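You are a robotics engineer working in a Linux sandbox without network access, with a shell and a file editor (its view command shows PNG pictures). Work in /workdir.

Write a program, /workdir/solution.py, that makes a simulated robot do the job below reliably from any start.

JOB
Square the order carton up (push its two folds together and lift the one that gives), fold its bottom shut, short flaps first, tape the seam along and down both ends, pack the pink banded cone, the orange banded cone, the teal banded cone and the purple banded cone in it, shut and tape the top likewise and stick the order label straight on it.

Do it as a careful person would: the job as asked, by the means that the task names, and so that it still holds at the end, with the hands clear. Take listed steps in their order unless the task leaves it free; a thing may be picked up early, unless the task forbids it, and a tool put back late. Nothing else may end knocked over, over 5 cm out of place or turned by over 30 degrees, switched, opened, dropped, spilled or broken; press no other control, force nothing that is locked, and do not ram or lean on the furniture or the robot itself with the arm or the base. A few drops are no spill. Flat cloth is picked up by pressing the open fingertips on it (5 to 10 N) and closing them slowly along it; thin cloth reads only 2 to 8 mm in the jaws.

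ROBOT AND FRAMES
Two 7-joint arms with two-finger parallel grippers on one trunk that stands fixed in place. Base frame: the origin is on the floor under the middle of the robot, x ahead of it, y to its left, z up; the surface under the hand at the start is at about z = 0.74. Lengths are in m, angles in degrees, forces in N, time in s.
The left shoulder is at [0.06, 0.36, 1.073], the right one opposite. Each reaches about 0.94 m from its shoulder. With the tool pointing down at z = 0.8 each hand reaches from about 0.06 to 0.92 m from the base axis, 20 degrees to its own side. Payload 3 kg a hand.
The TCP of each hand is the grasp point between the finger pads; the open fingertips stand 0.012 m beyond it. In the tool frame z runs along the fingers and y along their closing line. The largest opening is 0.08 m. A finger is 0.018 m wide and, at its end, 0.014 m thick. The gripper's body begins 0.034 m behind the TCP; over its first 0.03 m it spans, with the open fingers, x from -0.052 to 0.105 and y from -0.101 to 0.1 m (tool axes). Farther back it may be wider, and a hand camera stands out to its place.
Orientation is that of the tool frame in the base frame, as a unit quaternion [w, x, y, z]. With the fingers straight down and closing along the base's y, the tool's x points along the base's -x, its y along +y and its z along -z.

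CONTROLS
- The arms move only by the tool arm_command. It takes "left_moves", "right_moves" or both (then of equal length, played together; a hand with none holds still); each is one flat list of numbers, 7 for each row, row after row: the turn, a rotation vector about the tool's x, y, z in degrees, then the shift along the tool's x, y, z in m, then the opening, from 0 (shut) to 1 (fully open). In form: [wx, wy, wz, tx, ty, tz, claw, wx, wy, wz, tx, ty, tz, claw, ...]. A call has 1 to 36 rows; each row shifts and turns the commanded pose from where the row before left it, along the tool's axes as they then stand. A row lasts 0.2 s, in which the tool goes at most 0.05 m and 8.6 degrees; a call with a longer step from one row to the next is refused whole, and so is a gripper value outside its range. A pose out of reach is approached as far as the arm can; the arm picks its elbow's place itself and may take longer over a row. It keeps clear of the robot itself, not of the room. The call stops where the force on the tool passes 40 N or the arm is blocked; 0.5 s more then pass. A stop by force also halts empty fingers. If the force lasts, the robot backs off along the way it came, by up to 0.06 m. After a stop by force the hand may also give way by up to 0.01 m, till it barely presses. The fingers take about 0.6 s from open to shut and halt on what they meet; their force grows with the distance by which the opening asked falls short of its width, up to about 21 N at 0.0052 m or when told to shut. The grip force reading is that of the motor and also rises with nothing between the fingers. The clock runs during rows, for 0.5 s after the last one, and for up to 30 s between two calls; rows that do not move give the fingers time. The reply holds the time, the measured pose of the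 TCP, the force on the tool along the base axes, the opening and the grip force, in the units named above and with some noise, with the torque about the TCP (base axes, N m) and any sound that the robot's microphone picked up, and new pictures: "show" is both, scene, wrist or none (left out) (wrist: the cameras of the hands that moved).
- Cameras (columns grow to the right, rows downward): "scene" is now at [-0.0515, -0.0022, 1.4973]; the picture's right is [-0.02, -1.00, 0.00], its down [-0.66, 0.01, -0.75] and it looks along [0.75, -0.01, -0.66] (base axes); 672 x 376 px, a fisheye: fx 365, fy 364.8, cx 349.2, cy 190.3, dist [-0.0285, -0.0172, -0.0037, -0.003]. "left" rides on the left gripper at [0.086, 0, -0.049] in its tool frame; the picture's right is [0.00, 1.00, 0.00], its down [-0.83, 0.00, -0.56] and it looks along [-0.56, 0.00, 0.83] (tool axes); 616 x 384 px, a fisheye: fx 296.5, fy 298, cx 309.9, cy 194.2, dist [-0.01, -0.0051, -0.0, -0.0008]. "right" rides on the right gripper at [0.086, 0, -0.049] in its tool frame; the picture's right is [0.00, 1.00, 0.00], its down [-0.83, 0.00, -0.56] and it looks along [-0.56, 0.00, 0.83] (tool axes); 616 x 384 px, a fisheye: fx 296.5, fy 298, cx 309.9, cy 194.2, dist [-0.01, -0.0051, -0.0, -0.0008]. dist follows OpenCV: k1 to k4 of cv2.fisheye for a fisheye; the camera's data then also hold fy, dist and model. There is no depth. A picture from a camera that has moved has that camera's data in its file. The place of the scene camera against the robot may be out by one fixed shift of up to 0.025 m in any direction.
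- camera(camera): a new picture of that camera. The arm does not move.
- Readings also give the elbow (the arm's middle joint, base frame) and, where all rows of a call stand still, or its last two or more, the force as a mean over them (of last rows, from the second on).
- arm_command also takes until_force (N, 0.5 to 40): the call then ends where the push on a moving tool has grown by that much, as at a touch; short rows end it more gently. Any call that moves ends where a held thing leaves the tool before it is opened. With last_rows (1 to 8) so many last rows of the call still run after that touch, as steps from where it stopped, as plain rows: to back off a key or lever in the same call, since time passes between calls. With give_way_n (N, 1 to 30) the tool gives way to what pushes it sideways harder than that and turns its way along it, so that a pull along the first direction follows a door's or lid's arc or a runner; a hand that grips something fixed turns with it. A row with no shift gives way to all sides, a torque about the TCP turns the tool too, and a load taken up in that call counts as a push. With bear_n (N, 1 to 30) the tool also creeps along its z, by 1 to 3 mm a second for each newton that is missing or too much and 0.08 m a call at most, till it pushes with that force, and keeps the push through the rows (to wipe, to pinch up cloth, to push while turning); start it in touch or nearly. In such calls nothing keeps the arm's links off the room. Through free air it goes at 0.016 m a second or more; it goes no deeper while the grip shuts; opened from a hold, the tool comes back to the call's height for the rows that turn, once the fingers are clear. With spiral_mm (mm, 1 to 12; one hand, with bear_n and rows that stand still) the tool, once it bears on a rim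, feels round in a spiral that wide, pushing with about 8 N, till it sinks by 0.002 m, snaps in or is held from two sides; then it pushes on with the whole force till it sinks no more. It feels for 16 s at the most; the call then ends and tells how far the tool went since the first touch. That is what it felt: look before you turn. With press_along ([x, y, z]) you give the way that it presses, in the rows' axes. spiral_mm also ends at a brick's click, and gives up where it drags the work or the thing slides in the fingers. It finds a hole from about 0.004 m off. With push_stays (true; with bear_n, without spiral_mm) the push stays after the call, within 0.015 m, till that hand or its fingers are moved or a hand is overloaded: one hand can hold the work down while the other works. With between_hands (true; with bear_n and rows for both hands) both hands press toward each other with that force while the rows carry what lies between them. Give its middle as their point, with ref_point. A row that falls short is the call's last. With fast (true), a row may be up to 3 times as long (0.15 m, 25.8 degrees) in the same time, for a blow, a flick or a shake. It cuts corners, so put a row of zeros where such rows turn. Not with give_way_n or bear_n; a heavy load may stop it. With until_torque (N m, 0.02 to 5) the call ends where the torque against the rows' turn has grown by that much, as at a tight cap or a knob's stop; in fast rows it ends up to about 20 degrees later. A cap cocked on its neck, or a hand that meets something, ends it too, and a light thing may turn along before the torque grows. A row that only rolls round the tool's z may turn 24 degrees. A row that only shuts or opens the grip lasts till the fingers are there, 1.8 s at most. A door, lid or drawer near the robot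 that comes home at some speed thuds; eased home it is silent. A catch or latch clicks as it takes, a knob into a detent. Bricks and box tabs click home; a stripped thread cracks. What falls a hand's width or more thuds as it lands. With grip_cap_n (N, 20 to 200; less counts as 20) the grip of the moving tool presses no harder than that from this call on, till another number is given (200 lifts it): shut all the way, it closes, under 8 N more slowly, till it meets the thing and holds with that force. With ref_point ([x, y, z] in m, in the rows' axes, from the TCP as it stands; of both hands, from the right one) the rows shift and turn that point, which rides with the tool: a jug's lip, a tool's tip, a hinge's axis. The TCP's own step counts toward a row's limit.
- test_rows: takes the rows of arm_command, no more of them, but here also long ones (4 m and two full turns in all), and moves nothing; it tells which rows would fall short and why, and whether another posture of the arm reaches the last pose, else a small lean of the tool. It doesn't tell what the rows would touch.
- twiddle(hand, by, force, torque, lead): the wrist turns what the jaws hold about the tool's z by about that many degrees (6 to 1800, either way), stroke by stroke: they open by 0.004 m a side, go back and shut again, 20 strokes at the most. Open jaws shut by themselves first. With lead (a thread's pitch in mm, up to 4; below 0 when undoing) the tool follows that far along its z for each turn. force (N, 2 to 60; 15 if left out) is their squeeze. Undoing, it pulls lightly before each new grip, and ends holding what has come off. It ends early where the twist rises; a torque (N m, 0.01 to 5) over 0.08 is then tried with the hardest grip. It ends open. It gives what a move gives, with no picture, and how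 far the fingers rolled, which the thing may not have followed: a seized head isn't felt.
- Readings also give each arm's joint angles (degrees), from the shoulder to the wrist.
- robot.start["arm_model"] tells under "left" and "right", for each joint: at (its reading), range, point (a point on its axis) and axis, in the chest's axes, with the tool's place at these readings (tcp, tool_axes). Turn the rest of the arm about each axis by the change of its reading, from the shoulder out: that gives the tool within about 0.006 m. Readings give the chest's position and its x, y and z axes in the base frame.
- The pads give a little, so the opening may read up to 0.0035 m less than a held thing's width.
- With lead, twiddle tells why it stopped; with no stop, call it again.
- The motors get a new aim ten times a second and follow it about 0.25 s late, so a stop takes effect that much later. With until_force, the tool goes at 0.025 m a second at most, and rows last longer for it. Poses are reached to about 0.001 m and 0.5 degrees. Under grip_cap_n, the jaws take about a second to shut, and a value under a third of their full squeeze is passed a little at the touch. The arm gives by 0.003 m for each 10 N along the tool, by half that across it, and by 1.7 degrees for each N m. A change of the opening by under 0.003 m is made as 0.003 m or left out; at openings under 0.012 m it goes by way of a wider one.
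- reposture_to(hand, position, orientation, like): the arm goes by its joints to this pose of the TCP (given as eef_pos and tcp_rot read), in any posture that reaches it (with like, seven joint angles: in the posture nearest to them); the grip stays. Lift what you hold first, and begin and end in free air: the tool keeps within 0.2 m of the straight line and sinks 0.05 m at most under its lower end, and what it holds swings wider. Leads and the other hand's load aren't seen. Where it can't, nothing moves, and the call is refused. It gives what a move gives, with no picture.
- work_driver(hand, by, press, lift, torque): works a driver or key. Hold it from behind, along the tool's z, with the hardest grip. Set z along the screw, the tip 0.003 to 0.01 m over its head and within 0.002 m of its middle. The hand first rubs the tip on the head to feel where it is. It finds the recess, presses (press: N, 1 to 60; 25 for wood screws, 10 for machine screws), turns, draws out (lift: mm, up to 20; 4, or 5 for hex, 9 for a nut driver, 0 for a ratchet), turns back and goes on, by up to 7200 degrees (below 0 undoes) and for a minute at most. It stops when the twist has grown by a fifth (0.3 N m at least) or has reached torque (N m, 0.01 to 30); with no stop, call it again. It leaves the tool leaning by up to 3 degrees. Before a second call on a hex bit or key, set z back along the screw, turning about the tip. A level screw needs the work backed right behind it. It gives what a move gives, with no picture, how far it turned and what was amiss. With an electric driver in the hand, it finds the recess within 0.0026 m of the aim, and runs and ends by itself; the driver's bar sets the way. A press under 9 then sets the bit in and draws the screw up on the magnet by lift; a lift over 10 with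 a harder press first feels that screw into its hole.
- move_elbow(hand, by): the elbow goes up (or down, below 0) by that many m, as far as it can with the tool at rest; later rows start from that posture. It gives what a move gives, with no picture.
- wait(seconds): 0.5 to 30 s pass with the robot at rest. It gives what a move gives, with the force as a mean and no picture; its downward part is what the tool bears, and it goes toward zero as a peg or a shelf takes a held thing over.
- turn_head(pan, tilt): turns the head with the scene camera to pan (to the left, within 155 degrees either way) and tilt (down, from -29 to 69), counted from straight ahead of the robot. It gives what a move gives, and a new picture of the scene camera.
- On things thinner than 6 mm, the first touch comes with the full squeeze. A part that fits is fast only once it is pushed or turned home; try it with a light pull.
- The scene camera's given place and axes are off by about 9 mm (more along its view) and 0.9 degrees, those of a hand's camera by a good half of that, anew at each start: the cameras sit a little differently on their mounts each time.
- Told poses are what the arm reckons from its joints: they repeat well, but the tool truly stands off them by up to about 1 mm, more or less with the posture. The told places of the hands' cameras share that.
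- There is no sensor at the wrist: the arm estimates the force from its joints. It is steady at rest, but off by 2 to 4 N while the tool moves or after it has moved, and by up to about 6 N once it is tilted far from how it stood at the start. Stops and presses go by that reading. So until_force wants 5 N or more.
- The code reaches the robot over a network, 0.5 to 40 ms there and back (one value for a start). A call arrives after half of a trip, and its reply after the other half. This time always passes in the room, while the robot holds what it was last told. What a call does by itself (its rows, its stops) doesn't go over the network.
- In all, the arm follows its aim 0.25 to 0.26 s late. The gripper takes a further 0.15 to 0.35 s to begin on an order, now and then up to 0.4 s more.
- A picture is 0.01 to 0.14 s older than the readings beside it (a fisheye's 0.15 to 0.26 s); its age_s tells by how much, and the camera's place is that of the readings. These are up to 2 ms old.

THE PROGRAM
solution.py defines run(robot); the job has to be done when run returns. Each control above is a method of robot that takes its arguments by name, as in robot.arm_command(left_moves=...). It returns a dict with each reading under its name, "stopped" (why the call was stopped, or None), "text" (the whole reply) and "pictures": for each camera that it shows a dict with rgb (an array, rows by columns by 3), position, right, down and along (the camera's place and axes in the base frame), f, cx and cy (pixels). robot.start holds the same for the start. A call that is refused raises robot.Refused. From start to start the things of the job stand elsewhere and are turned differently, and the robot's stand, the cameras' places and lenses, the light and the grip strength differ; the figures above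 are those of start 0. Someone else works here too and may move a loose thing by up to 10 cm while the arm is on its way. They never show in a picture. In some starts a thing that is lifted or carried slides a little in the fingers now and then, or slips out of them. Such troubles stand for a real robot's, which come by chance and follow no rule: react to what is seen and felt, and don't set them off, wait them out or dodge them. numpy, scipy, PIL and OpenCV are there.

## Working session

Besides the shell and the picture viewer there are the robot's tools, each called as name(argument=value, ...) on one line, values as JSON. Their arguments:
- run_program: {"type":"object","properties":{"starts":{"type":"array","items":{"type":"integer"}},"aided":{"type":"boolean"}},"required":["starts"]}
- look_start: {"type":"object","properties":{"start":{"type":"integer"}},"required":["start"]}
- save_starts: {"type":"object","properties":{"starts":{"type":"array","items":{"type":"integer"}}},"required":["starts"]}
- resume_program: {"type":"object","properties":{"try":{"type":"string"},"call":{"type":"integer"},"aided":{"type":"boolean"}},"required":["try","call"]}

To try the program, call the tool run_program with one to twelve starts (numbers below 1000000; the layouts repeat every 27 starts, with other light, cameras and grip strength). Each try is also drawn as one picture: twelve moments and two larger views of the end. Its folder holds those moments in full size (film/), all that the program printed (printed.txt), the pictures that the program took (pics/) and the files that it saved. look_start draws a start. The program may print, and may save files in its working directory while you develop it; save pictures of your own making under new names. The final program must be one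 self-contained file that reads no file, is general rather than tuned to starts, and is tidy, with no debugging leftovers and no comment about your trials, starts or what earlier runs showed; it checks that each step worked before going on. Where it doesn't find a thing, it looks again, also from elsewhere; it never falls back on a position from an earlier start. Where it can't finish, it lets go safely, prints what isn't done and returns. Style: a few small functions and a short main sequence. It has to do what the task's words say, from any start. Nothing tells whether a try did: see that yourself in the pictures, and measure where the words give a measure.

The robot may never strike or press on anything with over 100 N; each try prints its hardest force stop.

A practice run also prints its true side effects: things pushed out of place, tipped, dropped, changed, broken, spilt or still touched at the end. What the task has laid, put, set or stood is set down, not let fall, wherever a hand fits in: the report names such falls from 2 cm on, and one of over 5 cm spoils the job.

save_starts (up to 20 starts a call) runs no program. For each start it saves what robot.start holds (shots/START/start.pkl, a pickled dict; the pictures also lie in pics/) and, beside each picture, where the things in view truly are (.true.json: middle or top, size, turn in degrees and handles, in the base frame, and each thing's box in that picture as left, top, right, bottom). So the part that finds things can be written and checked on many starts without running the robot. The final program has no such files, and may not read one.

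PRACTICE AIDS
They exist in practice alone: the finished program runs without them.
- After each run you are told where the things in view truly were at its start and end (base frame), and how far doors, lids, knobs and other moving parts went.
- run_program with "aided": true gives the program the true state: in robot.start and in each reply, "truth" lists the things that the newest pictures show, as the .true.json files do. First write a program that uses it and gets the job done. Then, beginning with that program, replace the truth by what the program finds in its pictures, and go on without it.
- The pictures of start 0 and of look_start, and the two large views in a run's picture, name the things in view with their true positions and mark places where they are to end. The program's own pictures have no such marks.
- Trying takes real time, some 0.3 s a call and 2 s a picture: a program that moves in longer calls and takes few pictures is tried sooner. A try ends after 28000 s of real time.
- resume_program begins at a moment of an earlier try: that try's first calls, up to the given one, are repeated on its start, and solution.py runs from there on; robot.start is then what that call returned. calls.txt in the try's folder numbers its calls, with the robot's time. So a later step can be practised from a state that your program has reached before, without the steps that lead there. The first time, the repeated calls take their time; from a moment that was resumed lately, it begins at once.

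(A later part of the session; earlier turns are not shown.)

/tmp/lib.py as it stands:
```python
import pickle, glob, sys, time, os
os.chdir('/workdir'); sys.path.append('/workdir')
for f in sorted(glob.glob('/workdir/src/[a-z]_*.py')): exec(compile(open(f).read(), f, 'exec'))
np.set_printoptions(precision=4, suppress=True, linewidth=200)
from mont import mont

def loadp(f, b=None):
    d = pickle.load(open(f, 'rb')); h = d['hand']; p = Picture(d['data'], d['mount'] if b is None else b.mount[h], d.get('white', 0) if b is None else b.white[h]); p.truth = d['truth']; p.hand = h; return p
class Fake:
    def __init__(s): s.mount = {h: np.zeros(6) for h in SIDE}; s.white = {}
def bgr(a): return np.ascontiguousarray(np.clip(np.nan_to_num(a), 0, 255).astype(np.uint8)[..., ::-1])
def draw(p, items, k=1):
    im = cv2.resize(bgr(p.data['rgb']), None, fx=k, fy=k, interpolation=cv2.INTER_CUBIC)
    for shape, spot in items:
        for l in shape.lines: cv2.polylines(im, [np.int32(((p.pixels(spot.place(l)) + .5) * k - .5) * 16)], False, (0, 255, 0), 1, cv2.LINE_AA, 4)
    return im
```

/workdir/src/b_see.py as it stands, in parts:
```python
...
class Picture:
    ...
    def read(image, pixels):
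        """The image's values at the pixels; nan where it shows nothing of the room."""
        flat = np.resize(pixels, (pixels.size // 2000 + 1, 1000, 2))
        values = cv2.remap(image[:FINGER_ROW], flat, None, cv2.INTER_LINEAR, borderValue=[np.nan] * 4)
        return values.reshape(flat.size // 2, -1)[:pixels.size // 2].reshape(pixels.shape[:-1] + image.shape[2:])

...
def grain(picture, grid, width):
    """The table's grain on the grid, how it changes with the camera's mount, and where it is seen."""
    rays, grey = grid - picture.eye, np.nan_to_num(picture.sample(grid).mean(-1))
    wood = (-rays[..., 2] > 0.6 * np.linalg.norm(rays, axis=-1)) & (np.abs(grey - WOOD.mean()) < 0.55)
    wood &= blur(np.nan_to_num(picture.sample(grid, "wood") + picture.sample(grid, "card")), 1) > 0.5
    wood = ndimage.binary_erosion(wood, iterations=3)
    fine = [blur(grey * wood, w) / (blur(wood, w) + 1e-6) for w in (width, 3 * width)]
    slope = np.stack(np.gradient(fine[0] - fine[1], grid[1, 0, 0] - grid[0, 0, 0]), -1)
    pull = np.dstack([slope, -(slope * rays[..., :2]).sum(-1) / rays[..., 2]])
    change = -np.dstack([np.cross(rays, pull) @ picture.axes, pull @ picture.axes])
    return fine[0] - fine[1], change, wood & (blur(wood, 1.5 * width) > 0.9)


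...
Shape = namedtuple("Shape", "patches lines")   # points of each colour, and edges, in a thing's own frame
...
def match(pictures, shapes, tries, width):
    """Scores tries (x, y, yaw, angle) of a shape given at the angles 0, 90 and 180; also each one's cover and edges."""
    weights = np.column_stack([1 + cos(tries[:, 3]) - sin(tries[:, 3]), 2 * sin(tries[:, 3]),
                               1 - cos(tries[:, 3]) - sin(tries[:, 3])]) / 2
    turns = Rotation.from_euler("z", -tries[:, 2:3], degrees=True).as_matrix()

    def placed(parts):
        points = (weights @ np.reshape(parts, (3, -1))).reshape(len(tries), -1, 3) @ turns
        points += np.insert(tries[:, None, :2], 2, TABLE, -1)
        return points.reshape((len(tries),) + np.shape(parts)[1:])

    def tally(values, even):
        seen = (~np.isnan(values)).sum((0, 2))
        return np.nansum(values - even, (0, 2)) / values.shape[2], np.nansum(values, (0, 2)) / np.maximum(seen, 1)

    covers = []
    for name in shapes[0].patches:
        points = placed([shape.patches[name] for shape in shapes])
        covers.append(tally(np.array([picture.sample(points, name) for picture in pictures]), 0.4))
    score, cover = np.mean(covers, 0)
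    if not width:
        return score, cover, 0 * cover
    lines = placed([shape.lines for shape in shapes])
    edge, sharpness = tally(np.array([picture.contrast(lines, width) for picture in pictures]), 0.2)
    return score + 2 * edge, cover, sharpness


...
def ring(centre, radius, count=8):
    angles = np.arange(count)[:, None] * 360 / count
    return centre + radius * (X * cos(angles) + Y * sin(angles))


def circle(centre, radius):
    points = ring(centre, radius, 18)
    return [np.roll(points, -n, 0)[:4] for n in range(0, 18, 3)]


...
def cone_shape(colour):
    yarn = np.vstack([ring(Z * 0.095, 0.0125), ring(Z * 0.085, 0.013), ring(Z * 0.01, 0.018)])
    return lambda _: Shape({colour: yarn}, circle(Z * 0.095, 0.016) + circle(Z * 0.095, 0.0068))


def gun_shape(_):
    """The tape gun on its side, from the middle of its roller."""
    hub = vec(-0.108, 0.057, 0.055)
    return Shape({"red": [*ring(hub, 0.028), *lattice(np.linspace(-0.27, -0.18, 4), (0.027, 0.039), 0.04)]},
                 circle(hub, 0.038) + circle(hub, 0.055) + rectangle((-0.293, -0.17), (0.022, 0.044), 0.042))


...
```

View /workdir/v/a.png

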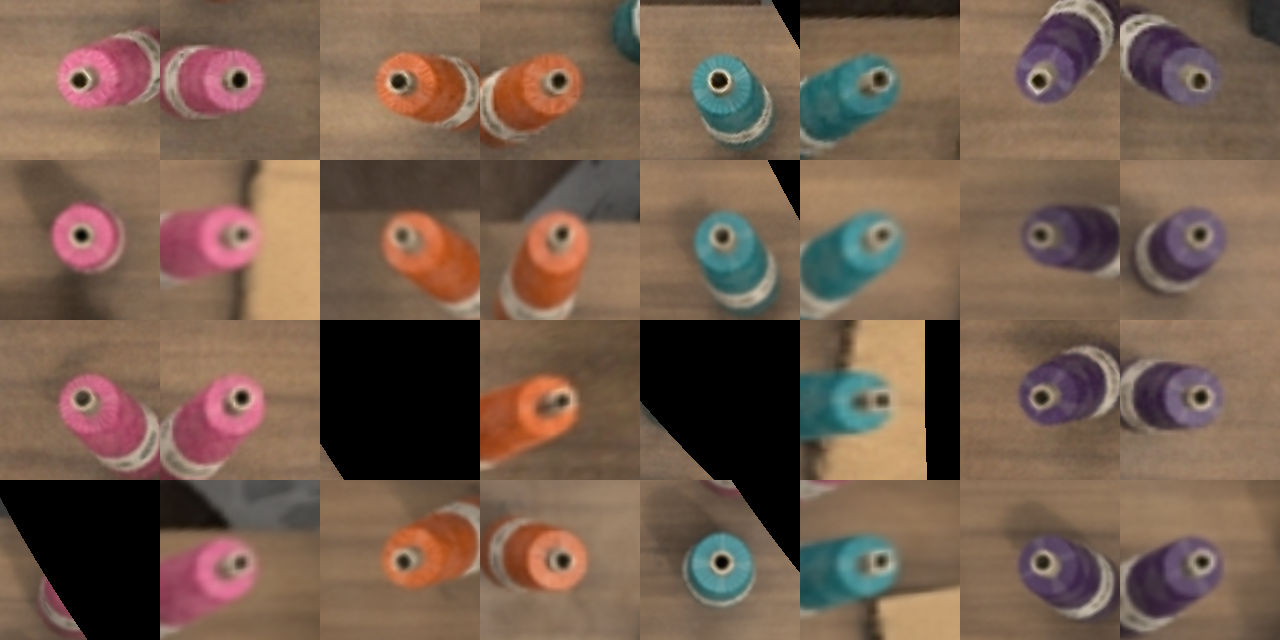

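```bash
cd /workdir; sed -i 's/ + picture.sample(grid, "card")//; s/points, name) for picture in pictures\]), 0.4)/points, name) for picture in pictures]), 0.25)/' src/b_see.py
python3 - <<'EOF'
s=open('src/b_see.py').read()
s=s.replace('''    yarn = np.vstack([ring(Z * 0.095, 0.0125), ring(Z * 0.085, 0.013), ring(Z * 0.01, 0.018)])
    return lambda _: Shape({colour: yarn}, circle(Z * 0.095, 0.016) + circle(Z * 0.095, 0.0068))''','''    yarn = np.vstack([ring(Z * 0.084, 0.013), ring(Z * 0.07, 0.014), ring(Z * 0.008, 0.018)])
    return lambda _: Shape({colour: yarn}, circle(Z * 0.085, 0.0165) + circle(Z * 0.095, 0.004))''')
open('src/b_see.py','w').write(s)
EOF
python3 /tmp/c5.py | grep -v ^runs | cut -c1-220; cat dev/e1.py dev/e6.py dev/e7.py | cut -c1-200; ls runs | head -12
```

```text
 pi -0.1,-0.5,0.0 c0.74 s0.70 | or 0.1,-1.0,0.0 c0.71 s0.67 | te -0.6,-0.2,0.0 c0.81 s0.72 | pu 0.5,-0.6,0.0 c0.64 s0.62 |
 gun 4.1,3.8,1.1 c0.96 s0.68 | lab 0.9,-0.1,0.8 c1.00 s0.82 | flat -0.8,-1.5,-0.2 c0.97 s0.60 | leaf 771.1,215.1,3.7 c0.87 s0.78 | tab 345.4,0.0,0.1 c0.79 s0.80 | 3 6
 pi -2.6,0.5,0.0 c0.76 s0.70 | or -3.2,0.7,0.0 c0.70 s0.61 | te -2.4,1.0,0.0 c0.80 s0.65 | pu -2.6,-0.1,0.0 c0.65 s0.61 |
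 gun 2.6,3.2,0.0 c0.97 s0.66 | lab -1.7,0.7,0.2 c1.00 s0.82 | flat -2.4,0.0,0.3 c0.98 s0.60 | leaf 705.1,250.7,-12.3 c0.82 s0.73 | tab 292.8,0.0,-0.0 c0.91 s0.71 | 2 5
 pi -1.6,0.8,0.0 c0.79 s0.67 | or 0.2,0.5,0.0 c0.72 s0.66 | te 0.2,-0.5,0.0 c0.74 s0.69 | pu -1.5,0.5,0.0 c0.65 s0.60 |
 gun 5.2,-0.9,0.2 c0.95 s0.67 | lab 0.4,-0.7,-0.7 c1.00 s0.82 | flat 0.6,0.7,-0.1 c0.97 s0.58 | leaf 754.2,85.4,-6.0 c0.76 s0.68 | tab 295.7,0.0,-0.2 c0.98 s0.75 | 2 5
 pi 1.2,0.2,0.0 c0.68 s0.68 | or 0.9,1.0,0.0 c0.75 s0.61 | te 0.5,0.8,0.0 c0.83 s0.70 | pu 0.5,0.6,0.0 c0.69 s0.60 |
 gun 2.9,3.1,1.4 c0.89 s0.68 | lab 0.3,0.8,-0.4 c1.00 s0.81 | flat -0.3,2.8,0.7 c1.00 s0.58 | leaf 842.7,90.4,-8.6 c0.97 s0.77 | tab 345.5,0.0,0.2 c0.91 s0.80 | 2 5
 pi -0.4,-1.0,0.0 c0.70 s0.66 | or 0.7,-0.8,0.0 c0.76 s0.65 | te 0.7,-1.0,0.0 c0.77 s0.66 | pu -0.6,-0.8,0.0 c0.65 s0.61 |
 gun 5.0,2.7,1.0 c0.96 s0.65 | lab 1.6,0.0,0.9 c1.00 s0.79 | flat 0.6,0.2,0.3 c0.98 s0.59 | leaf 753.8,86.7,2.0 c0.94 s0.76 | tab 295.8,0.0,-0.1 c0.82 s0.69 | 2 6
 pi -0.9,-0.0,0.0 c0.80 s0.72 | or -0.0,0.6,0.0 c0.77 s0.67 | te 0.6,0.2,0.0 c0.80 s0.68 | pu 0.4,-0.5,0.0 c0.67 s0.61 |
 gun 2.5,5.7,1.4 c0.92 s0.67 | lab 0.2,0.8,0.3 c0.99 s0.81 | flat -1.3,3.7,0.2 c0.98 s0.61 | leaf 872.7,216.8,11.6 c0.79 s0.72 | tab 394.1,0.0,0.3 c0.98 s0.79 | 2 5
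 pi -1.8,1.4,0.0 c0.73 s0.75 | or -2.0,1.4,0.0 c0.80 s0.68 | te -1.5,1.5,0.0 c0.79 s0.70 | pu -1.4,1.2,0.0 c0.66 s0.63 |
 gun 4.4,2.3,0.5 c0.97 s0.66 | lab -0.3,0.6,-0.1 c1.00 s0.85 | flat -0.4,0.5,0.3 c0.92 s0.62 | leaf 741.4,238.8,10.2 c0.97 s0.79 | tab 294.6,0.0,-0.1 c0.76 s0.69 | 2 5
 pi 0.1,-0.7,0.0 c0.80 s0.67 | or -1.0,0.4,0.0 c0.76 s0.67 | te -0.5,0.4,0.0 c0.78 s0.68 | pu -0.3,-0.2,0.0 c0.68 s0.60 |
 gun 2.8,3.8,0.2 c0.97 s0.65 | lab 0.8,0.0,0.1 c0.96 s0.80 | flat -0.6,3.5,0.5 c0.99 s0.60 | leaf 880.4,21.3,0.5 c0.83 s0.73 | tab 393.5,0.0,0.1 c0.75 s0.70 | 2 5
def run(robot):
    b = Bot(robot)
    b.go(right=(A(.45,-.35,1.1),DOWN))
    for eye,tg,d in [((.685,.395,.92),(.685,.40,.77),X),((.69,.30,.90),(.68,.40,.77),Y),((.66,.27,.86),(.66,.40,.77),Y+Z),((.77,.46,.90),(.68,.41,.77),-Y),((.68,.53,.88),(.68,.41,.77),-Y),((.5,.25,.88
        p,R=look_pose(A(*eye),A(*tg),d)
        b.mv('left',b.pose('left')[0]*A(1,1,0)+A(0,0,.98))
        b.mv('left',A(p[0],p[1],.98),R)
        r=b.mv('left',p,R,show='wrist')
    b.mv('left',b.pose('left')[0]*A(1,1,0)+A(0,0,1.05))
    b.mv('left',A(.55,.35,1.1),DOWN)
    for eye,tg,d in [((.66,-.153,.98),(.68,-.153,.81),X),((.56,-.153,.96),(.67,-.153,.81),X),((.66,-.30,.90),(.66,-.153,.81),Y+Z)]:
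        p,R=look_pose(A(*eye),A(*tg),d)
        b.mv('right',b.pose('right')[0]*A(1,1,0)+A(0,0,1.0))
        b.mv('right',A(p[0],p[1],1.0),R)
        r=b.mv('right',p,R,show='wrist')
    # the left hand seen by the right camera
    b.mv('right',A(.55,-.3,1.1),DOWN)
    b.mv('left',A(.62,.1,1.05),DOWN)
    p,R=look_pose(A(.62,-.2,1.08),A(.62,.1,1.12),Z)
    r=b.mv('right',p,R,show='both')
    r=b.mv('left',None,rot(Z,90)@DOWN); b.pic('right');b.pic('scene')
    r=b.mv('left',None,rot(Z,90)@DOWN,0); b.mv('left',None,None); b.pic('right');b.pic('left')
def tilt(d,deg): return frame(d*np.cos(np.radians(deg))-Z*np.sin(np.radians(deg)),Z)
def run(robot):
    b = Bot(robot)
    u=rot(Z,-105)@X; w=np.cross(Z,u); th=np.radians(39.6)
    Ac=A(.521,.123,.905)-u*.105; C=Ac+.21*u+.15*(u*np.cos(th)+w*np.sin(th)); m=(Ac+C)/2; e=unit(C-Ac); print(Ac,C,e)
    RL,RR=tilt(e,12),tilt(-e,12)
    def at(t,o,back=0):
        d=np.sqrt(.21**2+.15**2+2*.21*.15*np.cos(np.radians(t)))/2+.002-o/2/np.tan(np.radians(t/2))+.012+back
        return dict(left=(m-e*d,RL,o/.08),right=(m+e*d,RR,o/.08))
    swing(b,'left',Ac-e*.1+Z*.15,RL); swing(b,'right',C+e*.1+Z*.15,RR); print(b.last['left_joint angles'],b.last['right_joint angles'])
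    b.go(**at(40,.024,.06),show='both'); print(b.last['left_joint angles'],b.last['right_joint angles'])
    b.go(**at(40,.024),step=.02)
    for T in (90,120,150,165):
        for t in range(60,T+1,15): 
            if t>=T-30: b.go(**at(t,.024),step=.01)
        r=robot.wait(seconds=.5); print(r['right_force'],r['left_force']); walls(b)
        b.go(**at(T*.42,.024,.0),step=.01); walls(b)
        r=robot.wait(seconds=.5); print(r['right_force'],r['left_force'])
def run(robot):
    b = Bot(robot)
    m=A(.552,.055,.905); e=unit(A(.0238,-1,0))
    RL,RR=tilt(e,12),tilt(-e,12)
    def at(t,o,back=0):
        d=np.sqrt(.21**2+.15**2+2*.21*.15*cd(t))/2+.002-o/2/np.tan(np.radians(t/2))+.012+back
        return dict(left=(m-e*d,RL,o/.08),right=(m+e*d,RR,o/.08))
    b.go(**at(130,.008),step=.01); walls(b)
    b.go(**at(80,.008,.01),step=.01); walls(b)
    b.go(left=(m-e*.25+Z*.15,),right=(m+e*.25+Z*.15,))
    c,s,t=boxf(b); u=-s; w=np.cross(Z,u)
    R=frame(-Z,u); g=c+w*.075+Z*.058
    swing(b,'right',g+Z*.09,R); b.mv('right',None,None,.7); b.mv('right',g,R); b.mv('right',None,None,0)
    Q=rot(Z,-np.degrees(np.arctan2(s[1],s[0]))); c2=A(.62,.08,c[2])
    b.mv('right',g+Z*.012); b.mv('right',c2+Q@(g-c)+Z*.012,Q@R,step=.02,turn=5); walls(b); b.mv('right',c2+Q@(g-c),step=.005); b.mv('right',None,None,.5)
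    b.mv('right',b.pose('right')[0]+Z*.08); qs(b)
    RL=frame(-Z*cd(15)-Y*sd(15),Y); RR=frame(-Z*cd(15)+Y*sd(15),-Y)
    swing(b,'right',A(.62,-.15,1.12),RR); swing(b,'left',A(.62,.3,1.12),RL)
    c,s,t=boxf(b)
    def sp(a,r=.06,dz=0):
        o=t*(.073+r*sd(a)-.011*cd(a))+Z*(r*cd(a)+.004*sd(a)+dz)
        return tip(c+o,RL,1),tip(c+o*A(-1,-1,1),RR,1)
    l,r=sp(0,dz=.05); b.go(left=l,right=r,show='both'); qs(b)
    l,r=sp(0); b.go(left=l,right=r,step=.02)
    P=[sp(a) for a in range(10,111,10)]
    b.go(left=[p[0] for p in P],right=[p[1] for p in P],step=.02); walls(b)
    l,r=sp(110,dz=.12); b.go(left=l,right=r,step=.02); walls(b)
003_start0
004_start0
005_start16
006_start16
007_start16
008_start16
009_start16
010_start16
011_start16
012_start16
013_start16
014_start16
```

```bash
cd /workdir; sed -i 's/hub = vec(-0.108, 0.057, 0.055)/hub = vec(-0.1045, 0.0598, 0.055)/; s/rectangle((-0.293, -0.17), (0.022, 0.044), 0.042)/rectangle((-0.292, -0.166), (0.022, 0.044), 0.042)/' src/b_see.py; python3 /tmp/c5.py | grep gun | cut -c1-32 | tr '\n' ' '; for r in $(grep -l "extra\|0105" runs/*/solution.py | head -3); do echo $r; sed -n '/^def run/,$p' $r | cut -c1-220; cut -c1-130 $(dirname $r)/printed.txt | head -40; done
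```

```text
 gun -0.5,-1.3,-0.1 c0.96 s0.69   gun -1.8,-1.2,-1.0 c0.97 s0.67   gun 0.0,-5.9,-1.1 c0.95 s0.68 |  gun -1.5,-1.8,0.3 c0.89 s0.68 |  gun 0.2,-4.1,-0.6 c0.96 s0.66 |  gun -2.0,0.6,0.2 c0.92 s0.68 |   gun 0.2,-1.9,-0.7 c0.97 s0.67 |  gun -1.6,-0.7,-0.9 c0.98 s0.67  runs/011_start16/solution.py
def run(robot):
    b = Bot(robot)
    u=rot(Z,-89)@X
    RL=frame(-Z,-u); RR=frame(-Z,u)
    b.mv('right',None,None); b.mv('right',None,None)
    walls(b)
    p0=b.pose('right')[0]; a0=np.radians(13.2)
    def at(a): a=np.radians(a); return p0+.15*(u*(np.cos(a)-np.cos(a0))+Z*(np.sin(a)-np.sin(a0)))
    for a in (20,35,50):
        b.mv('right',at(a),RR,step=.005)
    walls(b)
    for a in (55,60,65,70,75,80):
        extra=max(0,.052-.057/np.tan(np.radians(a))-.0105)
        b.mv('right',at(a)+u*extra-Z*.004*(a-50)/30,RR,step=.005); r=robot.wait(seconds=.5); print(r['right_force'],r['left_force'])
        walls(b)
    b.mv('right',at(50)+u*.02,RR,step=.005); walls(b)
    b.mv('right',b.pose('right')[0]+u*.05,RR,step=.01); walls(b)
    robot.wait(seconds=10); walls(b)
[28.0] r p[ 0.6035 -0.0884  0.7812] e[-0.1  0.   0. ] a0.0 F[  0.1 -25.4   2.7] o0.08 g0.1 q[25.0, 36.6, 1.5, 112.7, -2.5, 31.2, -
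[28.7] r p[ 0.6035 -0.0884  0.7812] e[0. 0. 0.] a0.0 F[  0.  -25.4   2.7] o0.08 g0.1 q[25.0, 36.6, 1.5, 112.7, -2.5, 31.2, -62.6] 
     btf=0.0 bw=166.8 ftf=0.0 lbf=0.0 ltf=0.0 lw=13.2 rbf=-0.0 rtf=-0.0 rw=13.2 [0.542, 0.172, 0.818] -89.0
[30.1] r p[ 0.6041 -0.082   0.8007] e[0.7 1.3 2.4] a0.3 F[  0.6 -23.8   6.1] o0.08 g0.0 q[24.8, 34.5, 2.2, 112.8, -2.0, 32.9, -62.
[32.2] r p[ 0.6036 -0.0627  0.8369] e[0.5 2.5 3.9] a0.5 F[  0.5 -18.9   9. ] o0.08 g0.0 q[26.0, 31.1, 2.7, 112.1, -2.2, 36.3, -60.
[34.1] r p[ 0.6027 -0.0395  0.8612] e[ 0.1 -0.7 -0.7] a0.3 F[  0.2 -21.4  12.4] o0.08 g0.0 q[27.4, 30.0, 3.3, 109.4, -2.3, 40.5, -
     btf=0.0 bw=127.2 ftf=0.0 lbf=0.0 ltf=0.0 lw=52.8 rbf=0.0 rtf=0.0 rw=52.8 None None
[35.3] r p[ 0.6027 -0.0317  0.8685] e[ 0.2 -1.7 -0.7] a0.2 F[ -0.8 -21.8   8.5] o0.08 g0.2 q[28.0, 29.8, 3.3, 108.4, -2.5, 41.8, -
[-1.0, -22.1, 8.9] [-2.3, 23.9, 3.4]
     bbf=0.0 btf=0.0 bw=122.6 lbf=0.0 ltf=0.0 lw=57.4 rbf=0.0 rtf=0.0 rw=57.4 None None
[37.3] r p[ 0.602  -0.0253  0.8739] e[-0.4  0.7 -1.6] a0.5 F[  0.3 -20.8   5.6] o0.08 g0.0 q[28.6, 29.7, 3.4, 107.6, -2.6, 42.8, -
[-0.2, -20.9, 5.8] [-2.0, 25.1, 9.2]
     bbf=0.0 btf=0.0 bw=118.6 lbf=0.0 ltf=0.0 lw=61.4 rbf=0.0 rtf=0.0 rw=61.4 None None
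[39.3] r p[ 0.6021 -0.0203  0.8796] e[-0.2  0.4 -1.3] a0.4 F[  2.1 -19.3   2.2] o0.08 g0.2 q[28.7, 29.5, 3.6, 107.0, -2.5, 43.5, -
[2.1, -19.2, 2.6] [-2.7, 23.7, 13.7]
     bbf=0.0 btf=0.0 bw=114.0 lbf=0.0 ltf=0.0 lw=66.0 rbf=0.0 rtf=0.0 rw=66.0 None None
[41.2] r p[ 0.6023 -0.014   0.8849] e[ 0.1  0.4 -0.3] a0.4 F[  1.1 -17.2   1.2] o0.08 g0.0 q[29.2, 29.6, 3.6, 105.7, -2.8, 44.9, -
[0.9, -16.9, 1.0] [-2.8, 24.5, 18.0]
     bbf=0.0 btf=0.0 bw=108.7 lbf=0.0 ltf=0.0 lw=71.4 rbf=0.0 rtf=0.0 rw=71.3 None None
[43.2] r p[ 0.602  -0.0075  0.8889] e[-0.1 -0.1  0.4] a0.4 F[  2.5 -18.1   2.2] o0.08 g0.0 q[29.5, 29.7, 3.8, 105.1, -2.7, 45.3, -
[2.7, -17.6, 2.2] [-3.1, 23.6, 19.9]
     bbf=0.0 btf=0.0 bw=103.5 lbf=0.0 ltf=0.0 lw=76.5 rbf=0.0 rtf=0.0 rw=76.5 None None
[45.2] r p[0.5992 0.005  0.8903] e[-2.8  4.9 -0.4] a0.9 F[-0.7 -7.5  0.5] o0.08 g0.1 q[30.2, 30.3, 4.3, 103.6, -3.0, 46.6, -55.8] 
[-0.3, -7.1, 1.8] [-0.5, 7.9, 5.5]
     bbf=0.0 btf=0.0 bw=94.5 lbf=0.0 ltf=0.0 lw=85.6 rbf=-0.0 rtf=0.0 rw=85.6 None None
[49.6] r p[ 0.6031 -0.0551  0.8613] e[ 0.1  3.7 -0.6] a1.2 F[ 0.6  0.6 -0.1] o0.08 g0.0 q[25.3, 29.0, 4.0, 111.0, -2.2, 40.1, -61.
     bbf=0.0 bw=127.0 ftf=0.1 lbf=0.0 ltf=0.0 lw=53.0 rbf=-0.0 rtf=-0.0 rw=53.0 None None
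[51.1] r p[ 0.6038 -0.1046  0.8616] e[-0.2  0.5  0.3] a0.6 F[-1.4  1.2  0.3] o0.08 g0.0 q[21.7, 25.8, 3.4, 116.7, -1.9, 37.2, -64.
     bw=144.6 ftf=0.2 lbf=0.0 ltf=0.0 lw=35.4 rbf=-0.0 rtf=-0.0 rw=35.4 [0.544, 0.149, 0.818] -87.0
     bw=144.6 ftf=0.2 lbf=0.0 ltf=0.0 lw=35.4 rbf=-0.0 rtf=-0.0 rw=35.4 [0.544, 0.149, 0.818] -87.0
```

```bash
cd /workdir; sed -i 's/hub = vec(-0.1045, 0.0598, 0.055)/hub = vec(-0.105, 0.0588, 0.055)/' src/b_see.py; cat dev/e25.py dev/e26.py dev/e27.py | cut -c1-260; grep -l "0\.770\|\.77)" dev/e*.py; grep -h "F180" dev/e1[0-9].py dev/e2[0-4].py | head -8 | cut -c1-240; for r in 041 042 043; do echo $r; sed -n '/^def run/,$p' runs/${r}_start16/solution.py | head -3 | cut -c1-100; done
```

```text
def run(robot):
    b = Bot(robot); b.claw={'left':0,'right':1}; c=A(.597,.066,.863); s,t=axes(18.6); b.aim['right']=pin(c,s,.045,0,115,30,-.011)[:2]
    def g(x,z,l,y=0): p,R=gun_pose(c+s*x+t*y+Z*z,t,l); return p,R@F180
    near=-8
    b.go(left=[g(-.06,.04,0,.04),g(-.135,.03,near),g(-.135,-.055,near)])
    for x in (-.125,-.122,-.119,-.116,-.113): b.mv('left',*g(x,-.055,near),step=.003)
    gs(b)
    for z in (-.045,-.035,-.025,-.015,-.005):
        b.mv('left',*g(-.113,z,near),step=.005); robot.wait(seconds=3); 
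    gs(b); b.mv('left',*g(-.14,.03,-8)); b.mv('left',*g(-.02,.06,0,.16)); b.pic('scene')
def run(robot):
    b = Bot(robot); b.claw={'left':0,'right':1}; c=A(.597,.066,.863); s,t=axes(18.6); b.aim['right']=pin(c,s,.045,0,115,30,-.011)[:2]
    G=rot(Z,2)@DOWN@F180; p=A(.6125,.3665,.77)
    tape(b,c,s)
    b.mv('right',A(.5,-.2,1.1))
    q,R=gun_pose(c+t*.17+Z*.08,t,0); b.mv('left',q,R@F180); swing(b,'left',p+Z*.25,G,like=[0,0,0,125,0,55,-178]); b.mv('left',p+Z*.02,G); b.mv('left',p,G,step=.005); b.mv('left',None,None,.8); b.mv('left',p+Z*.25,None,1); walls(b)
    swing(b,'left',*look_pose(c+s*.17+t*.14+Z*.08,c+s*.08-Z*.03,-t*.3-Z)); b.pic('left')
    b.mv('left',b.pose('left')[0]+t*.1+Z*.08)
def run(robot):
    b = Bot(robot); b.claw={'left':0,'right':1}; c=A(.597,.066,.863); s,t=axes(18.6); b.aim['right']=b.pose('right')
    def g(x,z,l,y=0): p,R=gun_pose(c+s*x+t*y+Z*z,t,l); return p-R[:,0]*.0075,R@F180
    near=-8
    b.go(left=[g(-.06,.04,0,.04),g(-.135,.03,near),g(-.135,-.055,near)]); b.mv('left',*g(-.112,-.055,near),step=.005)
    b.mv('left',*g(-.112,-.005,near),step=.005); gs(b)
    for a in (30,60,90): b.mv('left',*g(-.104-.008*cd(a),-.001+.010*sd(a),near),step=.005)
    b.mv('left',*g(-.09,.009,near),step=.005); b.mv('left',*g(-.07,.009,near),step=.005); gs(b)
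    b.mv('right',b.pose('right')[0]+Z*.03); b.mv('right',b.pose('right')[0]+Z*.03-t*.15); gs(b)
    swing(b,'right',*look_pose(c-s*.02-t*.15+Z*.05,c-s*.03+Z*.0,t-Z)); b.pic('right')
    for x,z in ((-.06,.009),(-.06,.012),(-.06,.015),(-.06,.018),(-.05,.018),(-.04,.018),(-.03,.018),(-.03,.009),(0,.009),(.03,.009)):
        b.mv('left',*g(x,z,near),step=.005); robot.wait(seconds=2)
        if x in (-.05,-.03,.03): b.pic('right')
dev/e1.py
dev/e15.py
dev/e18.py
dev/e22.py
dev/e23.py
dev/e24.py
dev/e26.py
    G=rot(Z,2)@DOWN@F180; p=A(.6125,.3665,.77)
    q,R=gun_pose(c+t*.17+Z*.08,t,0); b.mv('left',q,R@F180); swing(b,'left',p+Z*.25,G,like=[0,0,0,125,0,55,-178]); b.mv('left',p+Z*.02,G); b.mv('left',p,G,step=.005); b.mv('left',None,None,.8); b.mv('left',p+Z*.25,None,1); walls(b)
041
def run(robot):
    b = Bot(robot); b.claw={'left':0,'right':1}; c=A(.597,.066,.863); s,t=axes(18.6); b.aim['right']
    def g(x,z,l,y=0): p,R=gun_pose(c+s*x+t*y+Z*z,t,l); return p,R@F180
042
def run(robot):
    b = Bot(robot); b.claw={'left':0,'right':1}; c=A(.597,.066,.863); s,t=axes(18.6); b.aim['right']
    G=rot(Z,2)@DOWN@F180; p=A(.6125,.3665,.77)
043
def run(robot):
    b = Bot(robot); b.claw={'left':0,'right':1}; c=A(.597,.066,.863); s,t=axes(18.6); b.aim['right']
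    def g(x,z,l,y=0): p,R=gun_pose(c+s*x+t*y+Z*z,t,l); return p-R[:,0]*.0075,R@F180
```

```bash
cd /workdir; cat dev/e24.py | cut -c1-260; sed -n '/^def run/,$p' runs/044_start16/solution.py | cut -c1-240; cut -c1-150 runs/044_start16/printed.txt | head -30; ls runs/046_start16/pics | head -20
```

```text
def run(robot):
    b = Bot(robot); c=A(.596,.0625,.863); s,t=axes(17.7)
    close_long(b,c,s,-53); c,s,t=boxf(b,.123)
    G=rot(Z,2)@DOWN@F180; p=A(.6125,.3665,.77)
    swing(b,'left',p+Z*.2,G,like=[0,0,0,125,0,55,-178])
    b.mv('left',p+Z*.06,G,.8); b.mv('left',p,G,.8); b.mv('left',None,None,0); b.mv('left',p+Z*.25,None); gs(b)
    tape(b,c,s)
    b.mv('right',A(.5,-.2,1.1))
    q,R=gun_pose(c+t*.17+Z*.08,t,0); b.mv('left',q,R@F180); swing(b,'left',p+Z*.25,G,like=[0,0,0,125,0,55,-178]); b.mv('left',p+Z*.02,G); b.mv('left',p,G,step=.005); b.mv('left',None,None,.8); b.mv('left',p+Z*.25,None,1); walls(b)
def run(robot):
    b = Bot(robot); c=A(.599,.065,.863); s,t=axes(18)
    b.go(left=(A(.6,.35,1.05),))
    e=A(.708,-.175,.815); d=X; w=np.cross(Z,d)
    swing(b,'right',*look_pose(e-d*.06+Z*.17,e+d*.03,-d)); b.pic('right')
    def hand(p,d,tau): return p,frame(d*cd(tau)-Z*sd(tau),-np.cross(Z,d))
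    p,R=hand(e+d*.006,d,35)
    swing(b,'right',p-R[:,2]*.03+Z*.1-d*.03,R); qs(b)
    b.mv('right',p-d*.05,R,.4); b.pic('right'); b.mv('right',p,R,.4,step=.01); b.pic('right'); b.mv('right',None,None,0); b.pic('right'); walls(b,'right'); b.tr('order label')
    b.mv('right',p+Z*.01-d*.01,step=.005); b.pic('right'); b.mv('right',p+Z*.05-d*.03,step=.005); b.pic('right'); b.mv('right',p+Z*.15-d*.05,step=.01); walls(b,'right'); b.tr('order label'); b.pic('scene')
[503.9] l p[0.5999 0.3499 1.0497] e[-0.1 -0.1 -0.3] a0.1 F[3.7 2.9 0.7] o0.08 g0.1   
[509.0] swing right like [  19.   22.    0.  125. -147.   32.  -19.] got [18.5, 22.2, 0.7, 124.9, -147.2, 32.1, -19.7] e[0.3 0.  0. ] 
[511.6] swing right like [  16.   18.    0.  121. -135.   18.   55.] got [15.3, 18.2, 0.7, 121.1, -135.3, 18.7, 56.1] e[ 0.2 -0.7  0.2] 
     q [-15.9, 34.0, -5.2, 94.5, 62.8, 123.0, 31.1] [15.3, 18.2, 0.7, 121.1, -135.3, 18.7, 56.1]
[512.9] r p[ 0.6639 -0.1748  0.8156] e[-0.1  0.2  0.6] a0.2 F[-2.8  4.2 -0.7] o0.0321 g0.1   
[514.4] r p[ 0.7141 -0.1753  0.8146] e[ 0.1 -0.3 -0.4] a0.2 F[-1.9  4.4 -0.8] o0.0321 g0.2   
[515.6] r p[ 0.7151 -0.1753  0.8246] e[ 1.1 -0.3  9.6] a1.3 F[-6.4  2.5 16.7] o0.0061 g29.8   
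     btf=90.4 bw=90.3 ftf=90.2 ltf=91.2 lw=89.7 rtf=91.8 rw=89.7 None None
   T {'name': 'order label', 'centre': [0.766, -0.175, 0.82], 'size': [0.076, 0.114, 0.0], 'yaw': -90.0, 'tilt': 0, 'foot_top_z': [0.815, 0.825]}
[516.7] r p[ 0.7103 -0.1753  0.8326] e[ 6.3 -0.3  7.6] a1.5 F[6.6 3.6 9.5] o0.0009 g29.8   
[519.1] r p[ 0.6842 -0.175   0.8647] e[ 0.2  0.  -0.3] a0.1 F[-3.5  3.3 -1.4] o0.0004 g30.1   
[521.9] r p[ 0.6644 -0.1756  0.9649] e[ 0.4 -0.6 -0.1] a0.1 F[-3.6  2.5 -0.8] o0.0004 g30.2   
     bbf=90.0 btf=90.4 bw=90.3 ftf=90.2 ltf=91.2 lw=89.7 rtf=91.8 rw=89.7 None None
   T {'name': 'order label', 'centre': [0.704, -0.175, 0.926], 'size': [0.076, 0.114, 0.0], 'yaw': -90.0, 'tilt': 47, 'foot_top_z': [0.886, 0.965]}
483_left.json
483_left.png
485_left.json
485_left.png
487_left.json
487_left.png
489_left.json
489_left.png
491_left.json
491_left.png
493_left.json
493_left.png
495_left.json
495_left.png
498_left.json
498_left.png
500_left.json
500_left.png
503_left.json
503_left.png
```

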